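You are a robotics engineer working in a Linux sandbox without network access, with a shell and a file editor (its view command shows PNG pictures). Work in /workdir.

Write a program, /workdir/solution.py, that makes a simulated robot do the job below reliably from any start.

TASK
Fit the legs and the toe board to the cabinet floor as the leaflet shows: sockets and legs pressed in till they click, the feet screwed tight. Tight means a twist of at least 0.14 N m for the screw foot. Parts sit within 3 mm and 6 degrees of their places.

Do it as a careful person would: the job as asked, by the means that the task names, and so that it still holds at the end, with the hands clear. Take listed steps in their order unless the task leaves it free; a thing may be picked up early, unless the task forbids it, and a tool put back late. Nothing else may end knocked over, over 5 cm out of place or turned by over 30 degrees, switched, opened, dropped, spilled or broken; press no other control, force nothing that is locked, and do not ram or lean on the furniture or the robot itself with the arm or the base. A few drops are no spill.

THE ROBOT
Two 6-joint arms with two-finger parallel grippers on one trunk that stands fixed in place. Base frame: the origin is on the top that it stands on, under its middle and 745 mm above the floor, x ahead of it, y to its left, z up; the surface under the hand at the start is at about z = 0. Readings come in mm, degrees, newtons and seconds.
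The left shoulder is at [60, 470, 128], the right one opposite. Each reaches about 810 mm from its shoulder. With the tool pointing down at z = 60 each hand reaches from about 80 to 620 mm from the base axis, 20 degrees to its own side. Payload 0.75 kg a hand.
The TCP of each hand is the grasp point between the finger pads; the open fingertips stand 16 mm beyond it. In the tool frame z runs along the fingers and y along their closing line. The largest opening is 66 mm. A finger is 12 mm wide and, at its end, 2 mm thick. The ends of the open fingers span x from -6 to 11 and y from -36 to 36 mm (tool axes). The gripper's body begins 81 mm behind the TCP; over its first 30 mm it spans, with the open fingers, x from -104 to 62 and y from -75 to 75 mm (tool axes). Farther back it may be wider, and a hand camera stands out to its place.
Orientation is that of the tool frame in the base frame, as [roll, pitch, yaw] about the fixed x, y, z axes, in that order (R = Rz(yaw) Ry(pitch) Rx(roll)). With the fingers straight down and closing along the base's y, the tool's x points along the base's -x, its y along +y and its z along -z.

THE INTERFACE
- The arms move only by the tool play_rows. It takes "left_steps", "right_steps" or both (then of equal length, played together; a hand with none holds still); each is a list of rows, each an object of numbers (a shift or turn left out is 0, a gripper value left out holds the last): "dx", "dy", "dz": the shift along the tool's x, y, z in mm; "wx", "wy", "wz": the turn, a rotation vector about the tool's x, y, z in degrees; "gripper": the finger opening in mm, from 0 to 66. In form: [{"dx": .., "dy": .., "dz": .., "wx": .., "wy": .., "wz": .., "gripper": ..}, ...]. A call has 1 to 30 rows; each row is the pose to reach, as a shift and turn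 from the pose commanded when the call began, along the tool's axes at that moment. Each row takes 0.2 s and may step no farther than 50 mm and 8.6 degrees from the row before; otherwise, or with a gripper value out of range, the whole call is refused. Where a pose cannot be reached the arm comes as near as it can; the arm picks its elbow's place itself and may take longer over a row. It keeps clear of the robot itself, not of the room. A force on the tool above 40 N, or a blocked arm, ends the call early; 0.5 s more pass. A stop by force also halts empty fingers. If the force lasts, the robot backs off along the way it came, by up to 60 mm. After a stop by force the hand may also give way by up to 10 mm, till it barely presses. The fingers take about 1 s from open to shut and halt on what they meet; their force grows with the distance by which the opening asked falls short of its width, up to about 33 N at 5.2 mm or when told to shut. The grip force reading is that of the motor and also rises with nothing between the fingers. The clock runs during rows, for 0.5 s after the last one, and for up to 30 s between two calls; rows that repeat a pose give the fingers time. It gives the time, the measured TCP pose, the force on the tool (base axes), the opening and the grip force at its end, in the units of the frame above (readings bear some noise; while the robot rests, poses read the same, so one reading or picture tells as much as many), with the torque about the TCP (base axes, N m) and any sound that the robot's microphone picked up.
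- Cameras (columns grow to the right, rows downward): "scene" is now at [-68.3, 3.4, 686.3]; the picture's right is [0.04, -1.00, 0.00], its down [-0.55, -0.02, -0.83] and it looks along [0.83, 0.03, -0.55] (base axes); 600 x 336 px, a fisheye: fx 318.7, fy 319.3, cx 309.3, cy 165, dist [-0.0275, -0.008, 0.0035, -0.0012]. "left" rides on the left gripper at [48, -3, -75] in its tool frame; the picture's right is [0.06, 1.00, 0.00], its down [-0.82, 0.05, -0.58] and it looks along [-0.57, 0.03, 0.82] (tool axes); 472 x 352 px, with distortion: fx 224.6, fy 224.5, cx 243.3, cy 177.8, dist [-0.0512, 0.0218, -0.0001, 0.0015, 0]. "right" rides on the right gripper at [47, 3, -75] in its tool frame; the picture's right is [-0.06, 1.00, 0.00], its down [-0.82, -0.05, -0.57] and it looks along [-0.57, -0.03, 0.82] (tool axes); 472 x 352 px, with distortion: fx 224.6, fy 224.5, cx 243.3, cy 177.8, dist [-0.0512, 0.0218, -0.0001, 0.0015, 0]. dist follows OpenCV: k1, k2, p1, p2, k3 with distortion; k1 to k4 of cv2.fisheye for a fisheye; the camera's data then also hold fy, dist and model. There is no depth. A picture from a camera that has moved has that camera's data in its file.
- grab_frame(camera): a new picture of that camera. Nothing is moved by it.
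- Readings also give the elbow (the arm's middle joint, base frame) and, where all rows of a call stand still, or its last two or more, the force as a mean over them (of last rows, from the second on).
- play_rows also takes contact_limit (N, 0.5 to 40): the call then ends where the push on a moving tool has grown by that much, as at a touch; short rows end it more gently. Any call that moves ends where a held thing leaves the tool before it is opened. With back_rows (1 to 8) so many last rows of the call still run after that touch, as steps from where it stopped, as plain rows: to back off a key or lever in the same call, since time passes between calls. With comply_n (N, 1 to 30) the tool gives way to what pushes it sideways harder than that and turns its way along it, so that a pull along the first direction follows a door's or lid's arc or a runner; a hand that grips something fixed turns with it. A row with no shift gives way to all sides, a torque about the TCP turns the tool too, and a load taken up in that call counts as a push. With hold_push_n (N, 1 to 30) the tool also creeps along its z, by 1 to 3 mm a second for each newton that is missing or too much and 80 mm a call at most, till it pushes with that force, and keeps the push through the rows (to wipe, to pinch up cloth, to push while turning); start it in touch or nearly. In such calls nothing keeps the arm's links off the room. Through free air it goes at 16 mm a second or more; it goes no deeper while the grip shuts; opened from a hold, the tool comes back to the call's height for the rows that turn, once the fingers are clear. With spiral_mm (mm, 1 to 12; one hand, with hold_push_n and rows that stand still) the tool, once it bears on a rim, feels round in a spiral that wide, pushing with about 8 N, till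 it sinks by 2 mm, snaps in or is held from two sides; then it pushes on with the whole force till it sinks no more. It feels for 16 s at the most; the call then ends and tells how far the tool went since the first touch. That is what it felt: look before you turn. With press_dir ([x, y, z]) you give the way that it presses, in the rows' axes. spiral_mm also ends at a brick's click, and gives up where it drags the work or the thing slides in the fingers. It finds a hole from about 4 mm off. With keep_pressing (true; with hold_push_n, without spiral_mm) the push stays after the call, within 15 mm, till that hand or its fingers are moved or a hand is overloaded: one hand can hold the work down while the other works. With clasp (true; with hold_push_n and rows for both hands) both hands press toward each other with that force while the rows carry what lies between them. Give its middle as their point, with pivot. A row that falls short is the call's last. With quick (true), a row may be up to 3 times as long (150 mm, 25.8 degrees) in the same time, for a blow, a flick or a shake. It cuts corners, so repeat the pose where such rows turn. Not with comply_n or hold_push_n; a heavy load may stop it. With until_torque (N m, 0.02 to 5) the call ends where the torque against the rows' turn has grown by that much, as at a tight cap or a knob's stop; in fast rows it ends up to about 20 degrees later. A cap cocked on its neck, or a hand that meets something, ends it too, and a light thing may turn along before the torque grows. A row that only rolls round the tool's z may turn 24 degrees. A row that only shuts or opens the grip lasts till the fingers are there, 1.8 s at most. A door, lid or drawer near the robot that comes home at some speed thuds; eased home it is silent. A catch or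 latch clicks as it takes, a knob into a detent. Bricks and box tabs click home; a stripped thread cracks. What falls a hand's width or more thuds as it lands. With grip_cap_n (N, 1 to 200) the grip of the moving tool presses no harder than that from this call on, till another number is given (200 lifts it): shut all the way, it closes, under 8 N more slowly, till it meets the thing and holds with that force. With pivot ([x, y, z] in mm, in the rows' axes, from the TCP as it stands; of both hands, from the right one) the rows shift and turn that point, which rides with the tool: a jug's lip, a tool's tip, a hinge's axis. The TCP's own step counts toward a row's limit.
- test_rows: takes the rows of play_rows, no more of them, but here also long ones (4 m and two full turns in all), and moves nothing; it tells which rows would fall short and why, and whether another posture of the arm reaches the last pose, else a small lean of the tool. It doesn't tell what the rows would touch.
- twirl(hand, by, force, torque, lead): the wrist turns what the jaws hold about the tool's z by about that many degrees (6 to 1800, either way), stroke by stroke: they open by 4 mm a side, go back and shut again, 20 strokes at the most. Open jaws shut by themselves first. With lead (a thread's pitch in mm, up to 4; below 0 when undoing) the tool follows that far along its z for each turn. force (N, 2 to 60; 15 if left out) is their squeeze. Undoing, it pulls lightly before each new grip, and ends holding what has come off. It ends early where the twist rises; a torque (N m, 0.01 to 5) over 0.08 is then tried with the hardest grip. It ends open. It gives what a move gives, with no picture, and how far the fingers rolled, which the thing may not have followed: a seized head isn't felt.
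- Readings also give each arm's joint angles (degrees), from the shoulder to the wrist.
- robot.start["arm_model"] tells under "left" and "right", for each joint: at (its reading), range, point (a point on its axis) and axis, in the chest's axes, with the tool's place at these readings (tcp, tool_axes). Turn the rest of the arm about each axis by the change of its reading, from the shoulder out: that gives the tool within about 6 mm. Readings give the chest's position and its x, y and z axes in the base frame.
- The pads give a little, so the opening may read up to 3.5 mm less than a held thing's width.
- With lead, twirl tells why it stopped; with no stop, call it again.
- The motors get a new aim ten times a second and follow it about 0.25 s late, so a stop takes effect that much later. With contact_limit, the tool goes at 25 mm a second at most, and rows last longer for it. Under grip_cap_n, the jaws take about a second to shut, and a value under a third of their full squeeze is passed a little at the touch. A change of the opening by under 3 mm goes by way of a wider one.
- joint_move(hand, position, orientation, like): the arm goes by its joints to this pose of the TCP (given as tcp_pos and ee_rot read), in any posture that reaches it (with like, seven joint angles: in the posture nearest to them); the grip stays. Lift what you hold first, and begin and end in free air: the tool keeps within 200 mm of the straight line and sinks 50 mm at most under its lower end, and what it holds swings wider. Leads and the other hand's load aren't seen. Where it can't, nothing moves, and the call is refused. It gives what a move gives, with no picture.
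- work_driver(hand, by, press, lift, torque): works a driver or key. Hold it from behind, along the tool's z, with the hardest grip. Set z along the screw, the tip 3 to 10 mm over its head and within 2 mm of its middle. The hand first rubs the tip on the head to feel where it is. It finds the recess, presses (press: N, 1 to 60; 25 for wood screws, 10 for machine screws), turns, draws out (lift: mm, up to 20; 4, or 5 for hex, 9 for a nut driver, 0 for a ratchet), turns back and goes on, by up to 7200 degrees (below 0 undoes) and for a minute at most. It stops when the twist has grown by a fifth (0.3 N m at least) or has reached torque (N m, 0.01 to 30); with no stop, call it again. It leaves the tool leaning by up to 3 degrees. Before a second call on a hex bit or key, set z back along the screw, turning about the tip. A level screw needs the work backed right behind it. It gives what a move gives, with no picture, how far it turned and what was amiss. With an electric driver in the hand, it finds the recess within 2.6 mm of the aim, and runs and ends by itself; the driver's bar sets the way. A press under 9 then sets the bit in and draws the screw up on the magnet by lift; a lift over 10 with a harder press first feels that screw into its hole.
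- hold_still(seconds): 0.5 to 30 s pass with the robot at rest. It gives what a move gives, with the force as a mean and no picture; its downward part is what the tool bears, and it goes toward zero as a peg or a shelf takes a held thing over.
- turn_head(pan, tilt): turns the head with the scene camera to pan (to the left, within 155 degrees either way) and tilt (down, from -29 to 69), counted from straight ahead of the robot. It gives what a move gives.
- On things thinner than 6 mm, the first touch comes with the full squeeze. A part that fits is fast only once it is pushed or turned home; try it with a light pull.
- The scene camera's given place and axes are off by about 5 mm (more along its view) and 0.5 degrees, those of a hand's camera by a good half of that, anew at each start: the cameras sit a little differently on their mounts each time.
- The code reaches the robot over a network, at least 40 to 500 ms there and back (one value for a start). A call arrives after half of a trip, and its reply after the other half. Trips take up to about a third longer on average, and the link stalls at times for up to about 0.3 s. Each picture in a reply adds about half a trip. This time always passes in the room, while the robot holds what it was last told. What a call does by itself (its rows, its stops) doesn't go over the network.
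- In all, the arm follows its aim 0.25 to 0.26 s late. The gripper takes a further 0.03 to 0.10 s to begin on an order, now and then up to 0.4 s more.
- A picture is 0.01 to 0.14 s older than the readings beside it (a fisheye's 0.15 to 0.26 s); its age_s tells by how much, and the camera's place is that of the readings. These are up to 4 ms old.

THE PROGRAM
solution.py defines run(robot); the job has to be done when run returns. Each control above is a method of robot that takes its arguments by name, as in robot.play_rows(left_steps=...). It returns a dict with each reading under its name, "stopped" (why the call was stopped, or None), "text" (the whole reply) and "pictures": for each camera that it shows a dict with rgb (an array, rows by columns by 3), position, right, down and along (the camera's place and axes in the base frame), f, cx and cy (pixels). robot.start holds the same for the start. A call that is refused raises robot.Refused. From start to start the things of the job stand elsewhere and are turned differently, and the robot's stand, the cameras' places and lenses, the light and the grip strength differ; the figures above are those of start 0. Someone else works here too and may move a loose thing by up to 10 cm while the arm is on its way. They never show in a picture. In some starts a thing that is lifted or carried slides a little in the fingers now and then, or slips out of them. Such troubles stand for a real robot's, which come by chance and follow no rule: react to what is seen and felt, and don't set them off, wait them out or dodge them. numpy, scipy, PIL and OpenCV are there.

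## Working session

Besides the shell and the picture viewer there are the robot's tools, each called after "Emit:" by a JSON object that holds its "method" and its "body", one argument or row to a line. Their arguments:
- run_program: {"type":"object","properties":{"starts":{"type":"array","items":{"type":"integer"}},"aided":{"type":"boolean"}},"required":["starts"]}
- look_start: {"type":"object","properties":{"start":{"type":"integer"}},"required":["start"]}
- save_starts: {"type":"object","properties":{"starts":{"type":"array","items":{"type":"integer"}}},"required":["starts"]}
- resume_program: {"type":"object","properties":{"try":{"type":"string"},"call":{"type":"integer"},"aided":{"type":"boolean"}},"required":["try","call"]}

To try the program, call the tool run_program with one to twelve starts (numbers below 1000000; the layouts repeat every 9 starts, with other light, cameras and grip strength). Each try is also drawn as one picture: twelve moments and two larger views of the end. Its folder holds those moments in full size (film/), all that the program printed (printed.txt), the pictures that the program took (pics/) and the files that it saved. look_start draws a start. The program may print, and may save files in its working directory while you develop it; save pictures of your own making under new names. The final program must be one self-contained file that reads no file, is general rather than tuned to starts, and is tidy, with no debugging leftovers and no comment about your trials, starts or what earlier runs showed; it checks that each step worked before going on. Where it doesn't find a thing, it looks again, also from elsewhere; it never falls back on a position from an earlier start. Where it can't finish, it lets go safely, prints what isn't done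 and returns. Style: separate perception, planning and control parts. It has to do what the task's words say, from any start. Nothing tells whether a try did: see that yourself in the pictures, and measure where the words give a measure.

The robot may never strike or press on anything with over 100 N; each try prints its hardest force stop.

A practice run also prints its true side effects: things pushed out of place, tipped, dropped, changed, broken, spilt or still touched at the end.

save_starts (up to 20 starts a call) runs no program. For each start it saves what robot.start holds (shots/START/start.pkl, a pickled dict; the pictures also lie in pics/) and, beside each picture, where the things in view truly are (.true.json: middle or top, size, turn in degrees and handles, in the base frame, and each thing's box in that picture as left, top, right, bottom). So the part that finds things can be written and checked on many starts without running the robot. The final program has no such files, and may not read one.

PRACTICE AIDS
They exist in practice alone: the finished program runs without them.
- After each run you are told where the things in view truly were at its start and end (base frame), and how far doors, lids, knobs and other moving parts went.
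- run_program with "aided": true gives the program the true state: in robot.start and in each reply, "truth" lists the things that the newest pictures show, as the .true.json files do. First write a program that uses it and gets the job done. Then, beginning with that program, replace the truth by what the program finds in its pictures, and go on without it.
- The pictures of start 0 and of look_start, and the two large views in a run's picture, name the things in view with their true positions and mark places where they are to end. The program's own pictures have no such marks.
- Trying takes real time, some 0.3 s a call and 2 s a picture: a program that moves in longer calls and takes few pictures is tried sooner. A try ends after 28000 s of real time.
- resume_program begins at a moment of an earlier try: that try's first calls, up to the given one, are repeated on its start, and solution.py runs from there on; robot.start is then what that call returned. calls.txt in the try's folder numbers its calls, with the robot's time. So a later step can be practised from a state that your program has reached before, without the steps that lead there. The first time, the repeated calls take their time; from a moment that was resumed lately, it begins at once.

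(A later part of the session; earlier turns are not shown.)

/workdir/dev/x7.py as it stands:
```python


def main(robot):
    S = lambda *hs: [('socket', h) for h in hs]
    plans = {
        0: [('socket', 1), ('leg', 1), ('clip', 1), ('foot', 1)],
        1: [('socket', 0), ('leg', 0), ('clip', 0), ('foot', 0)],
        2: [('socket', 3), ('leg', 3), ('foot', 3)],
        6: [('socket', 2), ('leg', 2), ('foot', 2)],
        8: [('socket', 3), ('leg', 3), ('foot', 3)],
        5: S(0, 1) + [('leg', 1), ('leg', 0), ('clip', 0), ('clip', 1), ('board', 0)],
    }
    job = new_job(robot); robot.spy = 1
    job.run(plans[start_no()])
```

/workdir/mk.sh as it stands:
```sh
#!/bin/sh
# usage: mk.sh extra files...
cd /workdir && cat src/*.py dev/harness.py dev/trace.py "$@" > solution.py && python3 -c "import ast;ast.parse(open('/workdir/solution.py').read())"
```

```bash
cd /workdir && cat src/g_plan.py src/d_kit.py
```

```text
# ======================================================================================
# Planning: what goes where, how to hold it, and which way to move
# ======================================================================================

PAD = np.array([3.5, 0, 10.0])  # the middle of the finger pads, in tool axes
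DOWNWARD = np.diag([-1.0, 1, -1])
OPEN = 66.0
# Balls along the upper arm, its knee and the forearm: (link, share of its length, radius).
LINK_BALLS = ([(0, share, 16) for share in np.arange(0.25, 0.9, 0.05)] + [(1, 0, 35), (1, 1, 35)]
              + [(2, share, 35) for share in np.arange(1, 8) / 7])


class Handling(typing.NamedTuple):
    pinch: float    # height of the pads over the part's origin
    width: float    # what the fingers close on
    opening: float  # of the fingers that go round it
    rise: float     # how far the hand goes straight up from a grasp
    seat: float     # height of the origin over the panel when it is put in
    entry: float    # how much higher it is when it first touches
    tip: float      # height over the origin of what touches first
    host: str       # what it goes into


HANDLING = {
    "socket": Handling(15.5, 42, OPEN, 32, 0, PEG, -PEG, "panel"),
    "leg": Handling(45, 32, 54, 42, SOCKET_FLOOR, SOCKET_HEIGHT - SOCKET_FLOOR, 0, "socket"),
    "clip": Handling(9, 43, 62, 30, SOCKET_HEIGHT, 46, 0, "leg"),
    "foot": Handling(7.5, 47, 64, 34, 83, 8, -STEM, "leg"),
    "board": Handling(62, 12, 40, 40, SOCKET_HEIGHT + CHANNEL_FLOOR, RING - CHANNEL_FLOOR, 0, "clip"),
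}
TIGHT_SEAT, PITCH, TURNS = 74.5, 3.0, 3.0
HOVER = 12.0
NEAR_HOLES = (0, 1)
# A clip that is stood on its channel tips over onto its ring.
TIPPING = {"clip": turned(np.eye(4), attitude(RESTS["clip"][0]), np.array([-34, 0, -CHANNEL_DROP]))}


class Scene:
    """What is known to be where. fitted holds the parts that are in, by kind and hole."""

    def __init__(self):
        self.jig, self.easels, self.parts, self.fitted = [], [], [], {}

    @property
    def frame(self):
        return self.jig[0].T

    def things(self, *left_out):
        return [thing for thing in self.jig + self.easels + self.parts if thing not in left_out]

    def landmarks(self):
        return self.jig + list(self.fitted.values())

    def loose(self, kind):
        return [part for part in self.parts if part.kind == kind and part not in self.fitted.values()]

    def hosts(self, kind, hole):
        """The parts that a part goes into or over."""
        holes = NEAR_HOLES if kind == "board" else [hole]
        return [self.fitted[HANDLING[kind].host, hole] for hole in holes if kind != "socket"]

    def seat(self, kind, hole):
        x, y = HOLES[hole]
        if kind == "board":
            x, y = x + CHANNEL_X, 0
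        return self.frame @ pose((x, y, HANDLING[kind].seat))


def lined_up(target, hosts):
    """A part's pose at its seat, shifted to where the mouths of its hosts truly are."""
    if len(hosts) == 2:
        left, right = (apply(inverse(target), apply(host.T, (CHANNEL_X, 0, RING))) for host in hosts)
        return target @ pose(((left[0] + right[0]) / 2, 0, 0), rot_z(math.atan((right[0] - left[0]) / (left[1] - right[1]))))
    for host in hosts:
        target = shifted(target, (apply(host.T, host.shape.high[2] * UP) - target[:3, 3]) * [1, 1, 0])
    return target


def leaning(point, azimuth, tilt):
    """The tool's pose with its pads at a point, the fingers tilted from straight down toward an azimuth."""
    return pose(point, rot_z(azimuth) @ rot([0, -tilt, 0]) @ DOWNWARD) @ pose(-PAD)


def twins(kind):
    """The turns that leave a part as it was."""
    count = 36 if kind in ROUND else 2 if kind == "board" else 1
    return np.array([pose(R=rot_z(2 * math.pi * i / count)) for i in range(count)])


def grasps(kind):
    """Tool poses in the part's frame, one of each family of twins."""
    azimuths = {"clip": [a + b for a in (0, 180) for b in range(-40, 41, 10)], "board": [90]}.get(kind, [0])
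    return np.array([leaning(HANDLING[kind].pinch * UP, math.radians(azimuth), math.radians(tilt))
                     for azimuth in azimuths for tilt in range(-150, 151, 6)])


def hand_balls(opening):
    """Middles, in tool axes, and radii of balls that outline the hand."""
    sections = [(16, -1.5, 8.4, 0, 2, -3), (4, -6, 11, 1, 7, 0), (-8, -10, 13, 2.5, 12, 0), (-21, -15, 16, 4, 18, 0),
                (-40, -22, 26, 6, 30, 0), (-60, -29, 26, 7, 36, 0)]
    balls = [(x, side * (opening / 2 + y), z, radius) for z, back, front, inner, outer, radius in sections
             for x in (back, front) for y in (inner, outer) for side in (1, -1)]
    balls += [(x, y, -81, 2) for x in np.linspace(-104, 62, 6) for y in np.linspace(-75, 75, 5)]
    balls += [(x, y, -111, 2) for x in (-104, 62) for y in (-75, 0, 75)]
    balls = np.array(balls + [(50, 0, -77, 15), (0, 0, -145, 45)], float)
    return balls[:, :3], balls[:, 3]


def arm_balls(chain, q, opening, load=()):
    """Middles and radii of balls that outline the arm, the hand and a load given as points in tool axes."""
    middles, radii = hand_balls(opening)
    middles, T, joints = np.vstack([middles, *load]), chain.tool(q), chain.skeleton(q)
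    hand = middles @ T[..., :3, :3].swapaxes(-1, -2) + T[..., None, :3, 3]
    links = [joints[..., i, :] + share * (joints[..., i + 1, :] - joints[..., i, :]) for i, share, _ in LINK_BALLS]
    radii = np.r_[radii, np.zeros(len(middles) - len(radii)), [radius for _, _, radius in LINK_BALLS]]
    return np.concatenate([hand, np.stack(links, -2)], -2), radii


def clearance(middles, radii, things, enough=30.0):
    """The least distance, up to enough, from each set of balls to the things."""
    points, radii = middles.reshape(-1, 3), np.broadcast_to(radii, middles.shape[:-1]).ravel()
    room = np.full(len(points), enough)
    for thing in things:
        skin = apply(thing.T, thing.shape.skin)
        near = np.flatnonzero(points[:, 2] - radii < skin[:, 2].max() + enough)
        excess = np.maximum(skin.min(0) - points[near], points[near] - skin.max(0)).max(1)
        near = near[excess - radii[near] < enough]
        room[near] = np.minimum(room[near], thing.distance(points[near]) - radii[near])
    return room.reshape(middles.shape[:-1]).min(-1)


def ramp(value, least, ample):
    """A cost that is infinite below least (or for NaN), 1 there, and 0 from ample on."""
    return np.where(value >= least, (np.maximum(ample - value, 0) / (ample - least)) ** 2, np.inf)


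def strain(chain, q):
    """How awkward postures are: near a stretched elbow, a straight wrist or the end of a joint's range."""
    _, lift, fold, twist, pitch, roll = np.moveaxis(np.degrees(q), -1, 0)
    return (ramp(fold - math.degrees(chain.bend), 20, 38) + ramp(pitch, 19, 34) + ramp(-pitch, -118, -100)
            + ramp(-lift, -66, -58) + ramp(-np.abs(twist), -130, -10) + ramp(-np.abs(roll), -165, -20))


def effort(chain, tools, opening, things, rise=0.0):
    """The cost of bringing the tool to each pose from straight above; infinite where it cannot be done."""
    heights = np.linspace(0, rise, 3 if rise else 1)
    q = chain.solve(np.stack([pose(h * UP) @ tools for h in heights], -3))
    cost = strain(chain, q).mean(-1) + 0.6 * (1 + tools[..., 2, 2])
    possible = np.isfinite(cost)
    if possible.any():
        cost[possible] += 1.5 * ramp(clearance(*arm_balls(chain, q[possible], opening), things).min(-1), 4, 20)
    return cost


class Move(typing.NamedTuple):
    """One arm takes a part with the tool at grasp, in the part's frame, and brings it to the pose target."""
    cost: float
    hand: str
    part: Thing
    grasp: np.ndarray
    target: np.ndarray
    last: bool


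class Planner:
    REGRASP = 3.0  # the cost of setting a part down on the way

    def __init__(self, scene, chains):
        self.scene, self.chains = scene, chains

    def options(self, hand, part, T, choice, seated=False):
        """For the part at T and each grasp of a choice, the least cost and the twin that has it."""
        handling, turns = HANDLING[part.kind], twins(part.kind)
        rise = handling.entry + HOVER if seated else handling.rise
        tools = T @ turns[None] @ choice[:, None]
        level = (np.abs(tools[..., 2, 1]) < 0.3) & (tools[..., 2, 2] < -0.25)
        cost = np.full(level.shape, np.inf)
        things = self.scene.things(part) + [Thing(part.kind, part.shape, T)]
        cost[level] = effort(self.chains[hand], tools[level], handling.opening, things, rise)
        cost += 10 * tools[..., 2, 1] ** 2
        return cost.min(1), turns[cost.argmin(1)]

    def stopovers(self, part, lying=False):
        """Poses in which the part can be set down on the panel, between the arms."""
        rests = [rest for rest in RESTS[part.kind] if 45 < abs(rest[0]) < 135] if lying else [(0, 0)]
        plain = part.kind in ROUND and not lying
        poses = []
        for x, y in ((-70, 0), (-60, -35), (-60, 35), (-15, 0), (-5, -50), (-5, 50), (35, 0)):
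            for rest, yaw in itertools.product(rests, [0] if plain else range(0, 360, 45) if lying else (-15, 0, 15, 30)):
                R = attitude(rest, math.radians(yaw))
                T = self.scene.frame @ pose((x, y, stand_height(part.kind, R)), R)
                others = [thing for thing in self.scene.parts if thing is not part]
                if clearance(apply(T, part.shape.skin), 0, others) > 15:
                    poses.append(T)
        return poses if part.kind != "board" else []

    def first_move(self, parts, seat, direct=False):
        """The first move of the cheapest way to bring one of the parts to the seat, or None."""
        model, choice = parts[0], grasps(parts[0].kind)

        def survey(part, T, seated=False):
            return part, T, {hand: self.options(hand, part, T, choice, seated) for hand in self.chains}

        def best_move(sources, targets):
            moves = []
            for (part, _, here), (rest, (_, T, there)), hand in itertools.product(sources, targets, self.chains):
                cost = here[hand][0] + there[hand][0] + rest
                i = cost.argmin()
                take, leave = here[hand][1][i], there[hand][1][i]
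                moves.append(Move(cost[i], hand, part, take @ choice[i], T @ leave @ inverse(take), rest == 0))
            return min(moves, key=lambda move: move.cost)

        sources, targets = [survey(part, part.T) for part in parts], [(0, survey(model, seat, not direct))]
        move = best_move(sources, targets)
        for lying in () if direct else (False, True):
            if move.cost > self.REGRASP + 1.5 and not (lying and np.isfinite(move.cost)):
                further = []
                for T in self.stopovers(model, lying):
                    put = survey(model, T)
                    left = survey(model, T @ TIPPING[model.kind]) if model.kind in TIPPING and not lying else put
                    further.append((best_move([left], targets).cost + self.REGRASP, put))
                targets += further
                move = best_move(sources, targets)
        return move if np.isfinite(move.cost) else None

    def best_target(self, hand, part, grasp, poses, seated=False):
        """Of some poses and their twins the one where the held part is best brought, or None."""
        found = [(*self.options(hand, part, T, grasp[None], seated), T) for T in poses]
        cost, twin, T = min(found, key=lambda option: option[0][0], default=([np.inf], None, None))
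        return T @ twin[0] if np.isfinite(cost[0]) else None

    def route(self, hand, start, goal, opening, things, load=(), lowest=0.0):
        """Joint readings from start to the tool pose goal: up by the shoulder as far as needed, across and down."""
        chain = self.chains[hand]
        ends = np.array([start, chain.solve(goal)])
        if not np.isfinite(ends).all():
            raise Trouble(f"the {hand} arm cannot reach {goal[:3, 3].round()}")
        places, routes = chain.tool(ends)[:, :3, 3], []
        for height in (0, 90, 110, 130, 150, 175, 200, 240, 290, 350):
            raised = ends.copy()
            raised[:, 1] -= np.maximum(max(height, lowest) - places[:, 2], 0) / np.hypot(*(places - chain.shoulder)[:, :2].T)
            path = spaced(chain, [ends[0], *raised, ends[1]], 12)
            room = clearance(*arm_balls(chain, path, opening, load), things)
            gone = 12 * np.arange(len(path))
            wanted = np.minimum(22, np.minimum(room[0] + 0.15 * gone, room[-1] + 0.15 * gone[::-1]) - 2)
            routes.append(((room - wanted).min(), room.min() - min(room[0], 3), [*raised, ends[1]]))
            if routes[-1][0] >= 0:
                break
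        _, spare, corners = max(routes, key=lambda route: min(route[0], 0))
        if spare < -1:
            raise Trouble(f"no clear way for the {hand} arm to {goal[:3, 3].round()}")
        return spaced(chain, [start, *corners], 30)

    def strokes(self, part, T):
        """The best way to turn a round part at T about its axis: the hand, its tilt and its range of azimuths."""
        azimuths, tilts = np.radians(np.arange(-180, 181, 5)), np.radians(np.arange(0, 67, 6))
        handling, ways = HANDLING[part.kind], []
        for hand, chain in self.chains.items():
            point = apply(T, handling.pinch * UP)
            toward = math.atan2(*(point - chain.shoulder)[1::-1])
            tools = np.array([[leaning(point, toward + azimuth, tilt) for azimuth in azimuths] for tilt in tilts])
            cost = effort(chain, tools, handling.opening, self.scene.things(part), 10)
            for tilt, costs in zip(tilts, cost):
                for fine, run in itertools.groupby(zip(azimuths, costs), key=lambda step: step[1] < 2.6):
                    run = np.array(list(run))
                    if fine and len(run) > 4:
                        worth = (run[-1, 0] - run[0, 0]) / (1 + 0.3 * run[:, 1].mean())
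                        ways.append((worth, hand, tilt, toward + run[-1, 0], toward + run[0, 0]))
        if not ways:
            raise Trouble(f"no hand can turn the {part.kind}")
        return max(ways)[1:]


def spaced(chain, corners, stride):
    """Postures along straight joint moves between the corners, the tool about a stride from one to the next."""
    path = []
    for a, b in zip(corners, corners[1:]):
        step = gap(chain.tool(b), chain.tool(a))
        length = max(np.linalg.norm(step[:3]), 260 * np.linalg.norm(step[3:]), 150 * np.abs(b - a).max())
        path += list(np.linspace(a, b, 1 + math.ceil(length / stride - 0.01))[1:])
    return np.array(path or corners[-1:])


# ======================================================================================
# Perception: the shapes of the kit, of its jig and of the fingers
# ======================================================================================

SOCKET_HEIGHT, SOCKET_FLOOR, PEG = 26.0, 4.0, 11.0
LEG_HEIGHT, HEAD, STEM = 68.0, 14.2, 19.0
RING, CHANNEL_X, CHANNEL_FLOOR, CHANNEL_DROP = 12.0, -44.0, -23.0, 26.0
BOARD_LENGTH, BOARD_HEIGHT, PANEL_THICKNESS = 305.0, 80.0, 18.0

# The origin of a part lies on its axis, in the face that it rests on once it is fitted.
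SHAPES = {
    "socket": Shape(Lathe([(0, -PEG, "black"), (6.8, -PEG, "black"), (6.8, 0, "black"), (25.9, 0, "black"),
                           (25.9, 3.3, "black"), (21, 4, "black"), (21, SOCKET_HEIGHT, "black"),
                           (17.2, SOCKET_HEIGHT, "cavity"), (17.2, SOCKET_FLOOR, "cavity"), (0, SOCKET_FLOOR, "cavity")])),
    "leg": Shape(Lathe([(0, 0, "steel"), (16, 0, "steel"), (16, 60.2, "brass"), (16.1, 60.2, "brass"),
                        (16.1, LEG_HEIGHT, "brass"), (12.3, LEG_HEIGHT, "brass"), (12.3, 63, "cavity"),
                        (12.3, 30, "cavity"), (0, 30, "cavity")])),
    "foot": Shape(Lathe([(0, -STEM, "black"), (10.5, -STEM, "black"), (10.5, 0, "black"), (23.6, 0, "black"),
                         (23.6, 11.5, "black"), (22.2, 13.8, "black"), (16, HEAD, "pad"), (0, HEAD, "pad")])),
    "clip": Shape(Lathe([(16.7, 0, "white"), (21.5, 0, "white"), (21.5, RING, "white"), (16.7, RING, "white"),
                         (16.7, 0, "white")]),
                  Block((-34, -8, 0), (-19, 8, RING), "white"),
                  Block((-37.2, -15, -CHANNEL_DROP), (-34, 15, RING), "white"),
                  Block((-53.5, -15, -CHANNEL_DROP), (-50.6, 15, RING), "white"),
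                  Block((-50.6, -15, -CHANNEL_DROP), (-37.2, 15, CHANNEL_FLOOR), "white")),
    "board": Shape(Block((-6, -BOARD_LENGTH / 2, 0), (6, BOARD_LENGTH / 2, BOARD_HEIGHT), "white")),
    "easel": Shape(Block((-96, -210, 0), (96, 210, 2), "card"),
                   *[Block((94 - 149 * s, -210, 264 * s - 2), (98 - 149 * s, 210, 264 * s + 2), "white")
                     for s in np.linspace(0.125, 1, 8)]),
}

# The panel's origin is the middle of its top; its -x side bears the blue label.
HOLES = [(-45.0, 105.0), (-45.0, -105.0), (85.0, 105.0), (85.0, -105.0)]
LABEL_X, LABEL_LENGTH = -111.0, 200.0
MAT_TOP, BENCH_TOP = -PANEL_THICKNESS, -30.0
PANEL = Shape(Block((-125, -152.5, MAT_TOP), (125, 152.5, 0), "birch"),
              Block((LABEL_X - 9, -LABEL_LENGTH / 2, 0), (LABEL_X + 9, LABEL_LENGTH / 2, 0.05), "blue"),
              Block((-125.01, -152.5, MAT_TOP), (-125, 152.5, 0), "white"),
              *[(Lathe([(7.4, 0, "bore"), (7.4, 0.05, "bore"), (0, 0.05, "bore")]), (x, y, 0)) for x, y in HOLES])
POST = Lathe([(19.5, MAT_TOP, "beech"), (19.5, 8, "beech"), (15.5, 8, "beech"), (15.5, 13, "beech"), (0, 13, "beech")])
JIG = {
    "mat": Shape(Block((-166, -399.5, BENCH_TOP), (167, 399.5, MAT_TOP), "mat")),
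    "stops": Shape(*[Block((x * 134, y * 153, MAT_TOP), (x * 91, y * 163, -8), "beech") for x in (-1, 1) for y in (-1, 1)],
                   *[Block((-134, y * 153, MAT_TOP), (-125.7, y * 118, -8), "beech") for y in (-1, 1)]),
    "tray": Shape(Block((0, -335, MAT_TOP), (145, -190, -5), "beech")),
    "rack": Shape(Block((-140, 268, MAT_TOP), (140, 308, 2), "beech")),
    "posts": Shape((POST, (-65, -220, 0)), (POST, (-65, -305, 0))),
    "holders": Shape(*[Block((x * 122, 365 + y * 6.5, MAT_TOP), (x * 98, 365 + y * 16, -4), "beech")
                       for x in (-1, 1) for y in (-1, 1)]),
    "backdrop": Shape(Block((-450, -650, BENCH_TOP - 20), (210, 530, BENCH_TOP), "bench")),
}

# One finger as the hand camera sees it, in tool axes with y counted from the pad. Its first four sides are true edges.
FINGER = np.array([(-19.8, 5.15, -34.4), (-1.5, 0, 16), (8.4, 0, 16), (8.4, 2.1, 16), (16, 18.3, -21.4), (22, 22, -34),
                   (26, 30, -40), (26, 70, -40), (-40, 70, -70), (-32, 7, -70)])


def finger_lines(opening, sides, count=12):
    """Points along the first sides of both fingers' outlines, in tool axes, and the sides' directions."""
    ends = FINGER + [0, opening / 2, 0]
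    runs = (np.roll(ends, -1, 0) - ends)[sides]
    points = ends[sides, None] + (np.arange(count)[:, None] + 0.5) / count * runs[:, None]
    runs = np.broadcast_to(unit(runs)[:, None], points.shape)
    return [(points.reshape(-1, 3) * [1, y, 1], runs.reshape(-1, 3) * [y, 1, y]) for y in (1, -1)]


def mask_fingers(view, mount, opening):
    mask = np.zeros(view.mask.shape, np.uint8)
    for points, _ in finger_lines(opening, slice(None)):
        cv2.fillPoly(mask, [np.round(view.pixels(apply(inverse(mount), points))).astype(np.int32)], 1)
    view.mask = cv2.dilate(mask, np.ones((7, 7), np.uint8)) > 0


def fit_mount(views, mount):
    """The hand camera's pose on the tool, from the fingers' edges in (view, opening) pairs."""
    prior, state = np.diag(spread(3.0, 0.3) ** -2), np.zeros(6)
    for reach in (24, 16, 10, 6, 3, 2):
        rows, misses, offsets = [], [], np.arange(-reach, reach + 0.1, 0.25)
        for view, opening in views:
            points, runs = map(np.vstack, zip(*finger_lines(opening, [0, 1, 3])))
            def project(p, twist=state):
                return view.pixels(apply(inverse(nudged(mount, twist)), p))
            uv = project(points)
            along = unit(project(points + 0.05 * runs) - uv)
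            normal = np.c_[along[:, 1], -along[:, 0]]
            inner, outer = (view.sample(uv + (offsets[:, None, None] + d) * normal).mean(-1) for d in (-1, 1))
            rise = (outer - inner) * (inner < 130)
            good = (rise.max(0) > 14) & (rise.argmax(0) % (len(offsets) - 1) > 0)
            rows.append(np.stack([((project(points, state + d) - uv) * normal).sum(1) / 1e-4 for d in 1e-4 * np.eye(6)], 1)[good])
            misses.append(offsets[rise.argmax(0)][good])
        J, miss, change = np.vstack(rows), np.concatenate(misses), np.zeros(6)
        for scale in (reach, reach / 2, reach / 4, reach / 4):
            weight = 0.5 / (1 + ((miss - J @ change) / scale) ** 2) ** 2
            change = np.linalg.solve(J.T @ (J * weight[:, None]) + prior, J.T @ (weight * miss) - prior @ state)
        state = state + change
    return nudged(mount, state)
```

```bash
cd /workdir && ./mk.sh dev/x7.py
```

```text
(no output)
```

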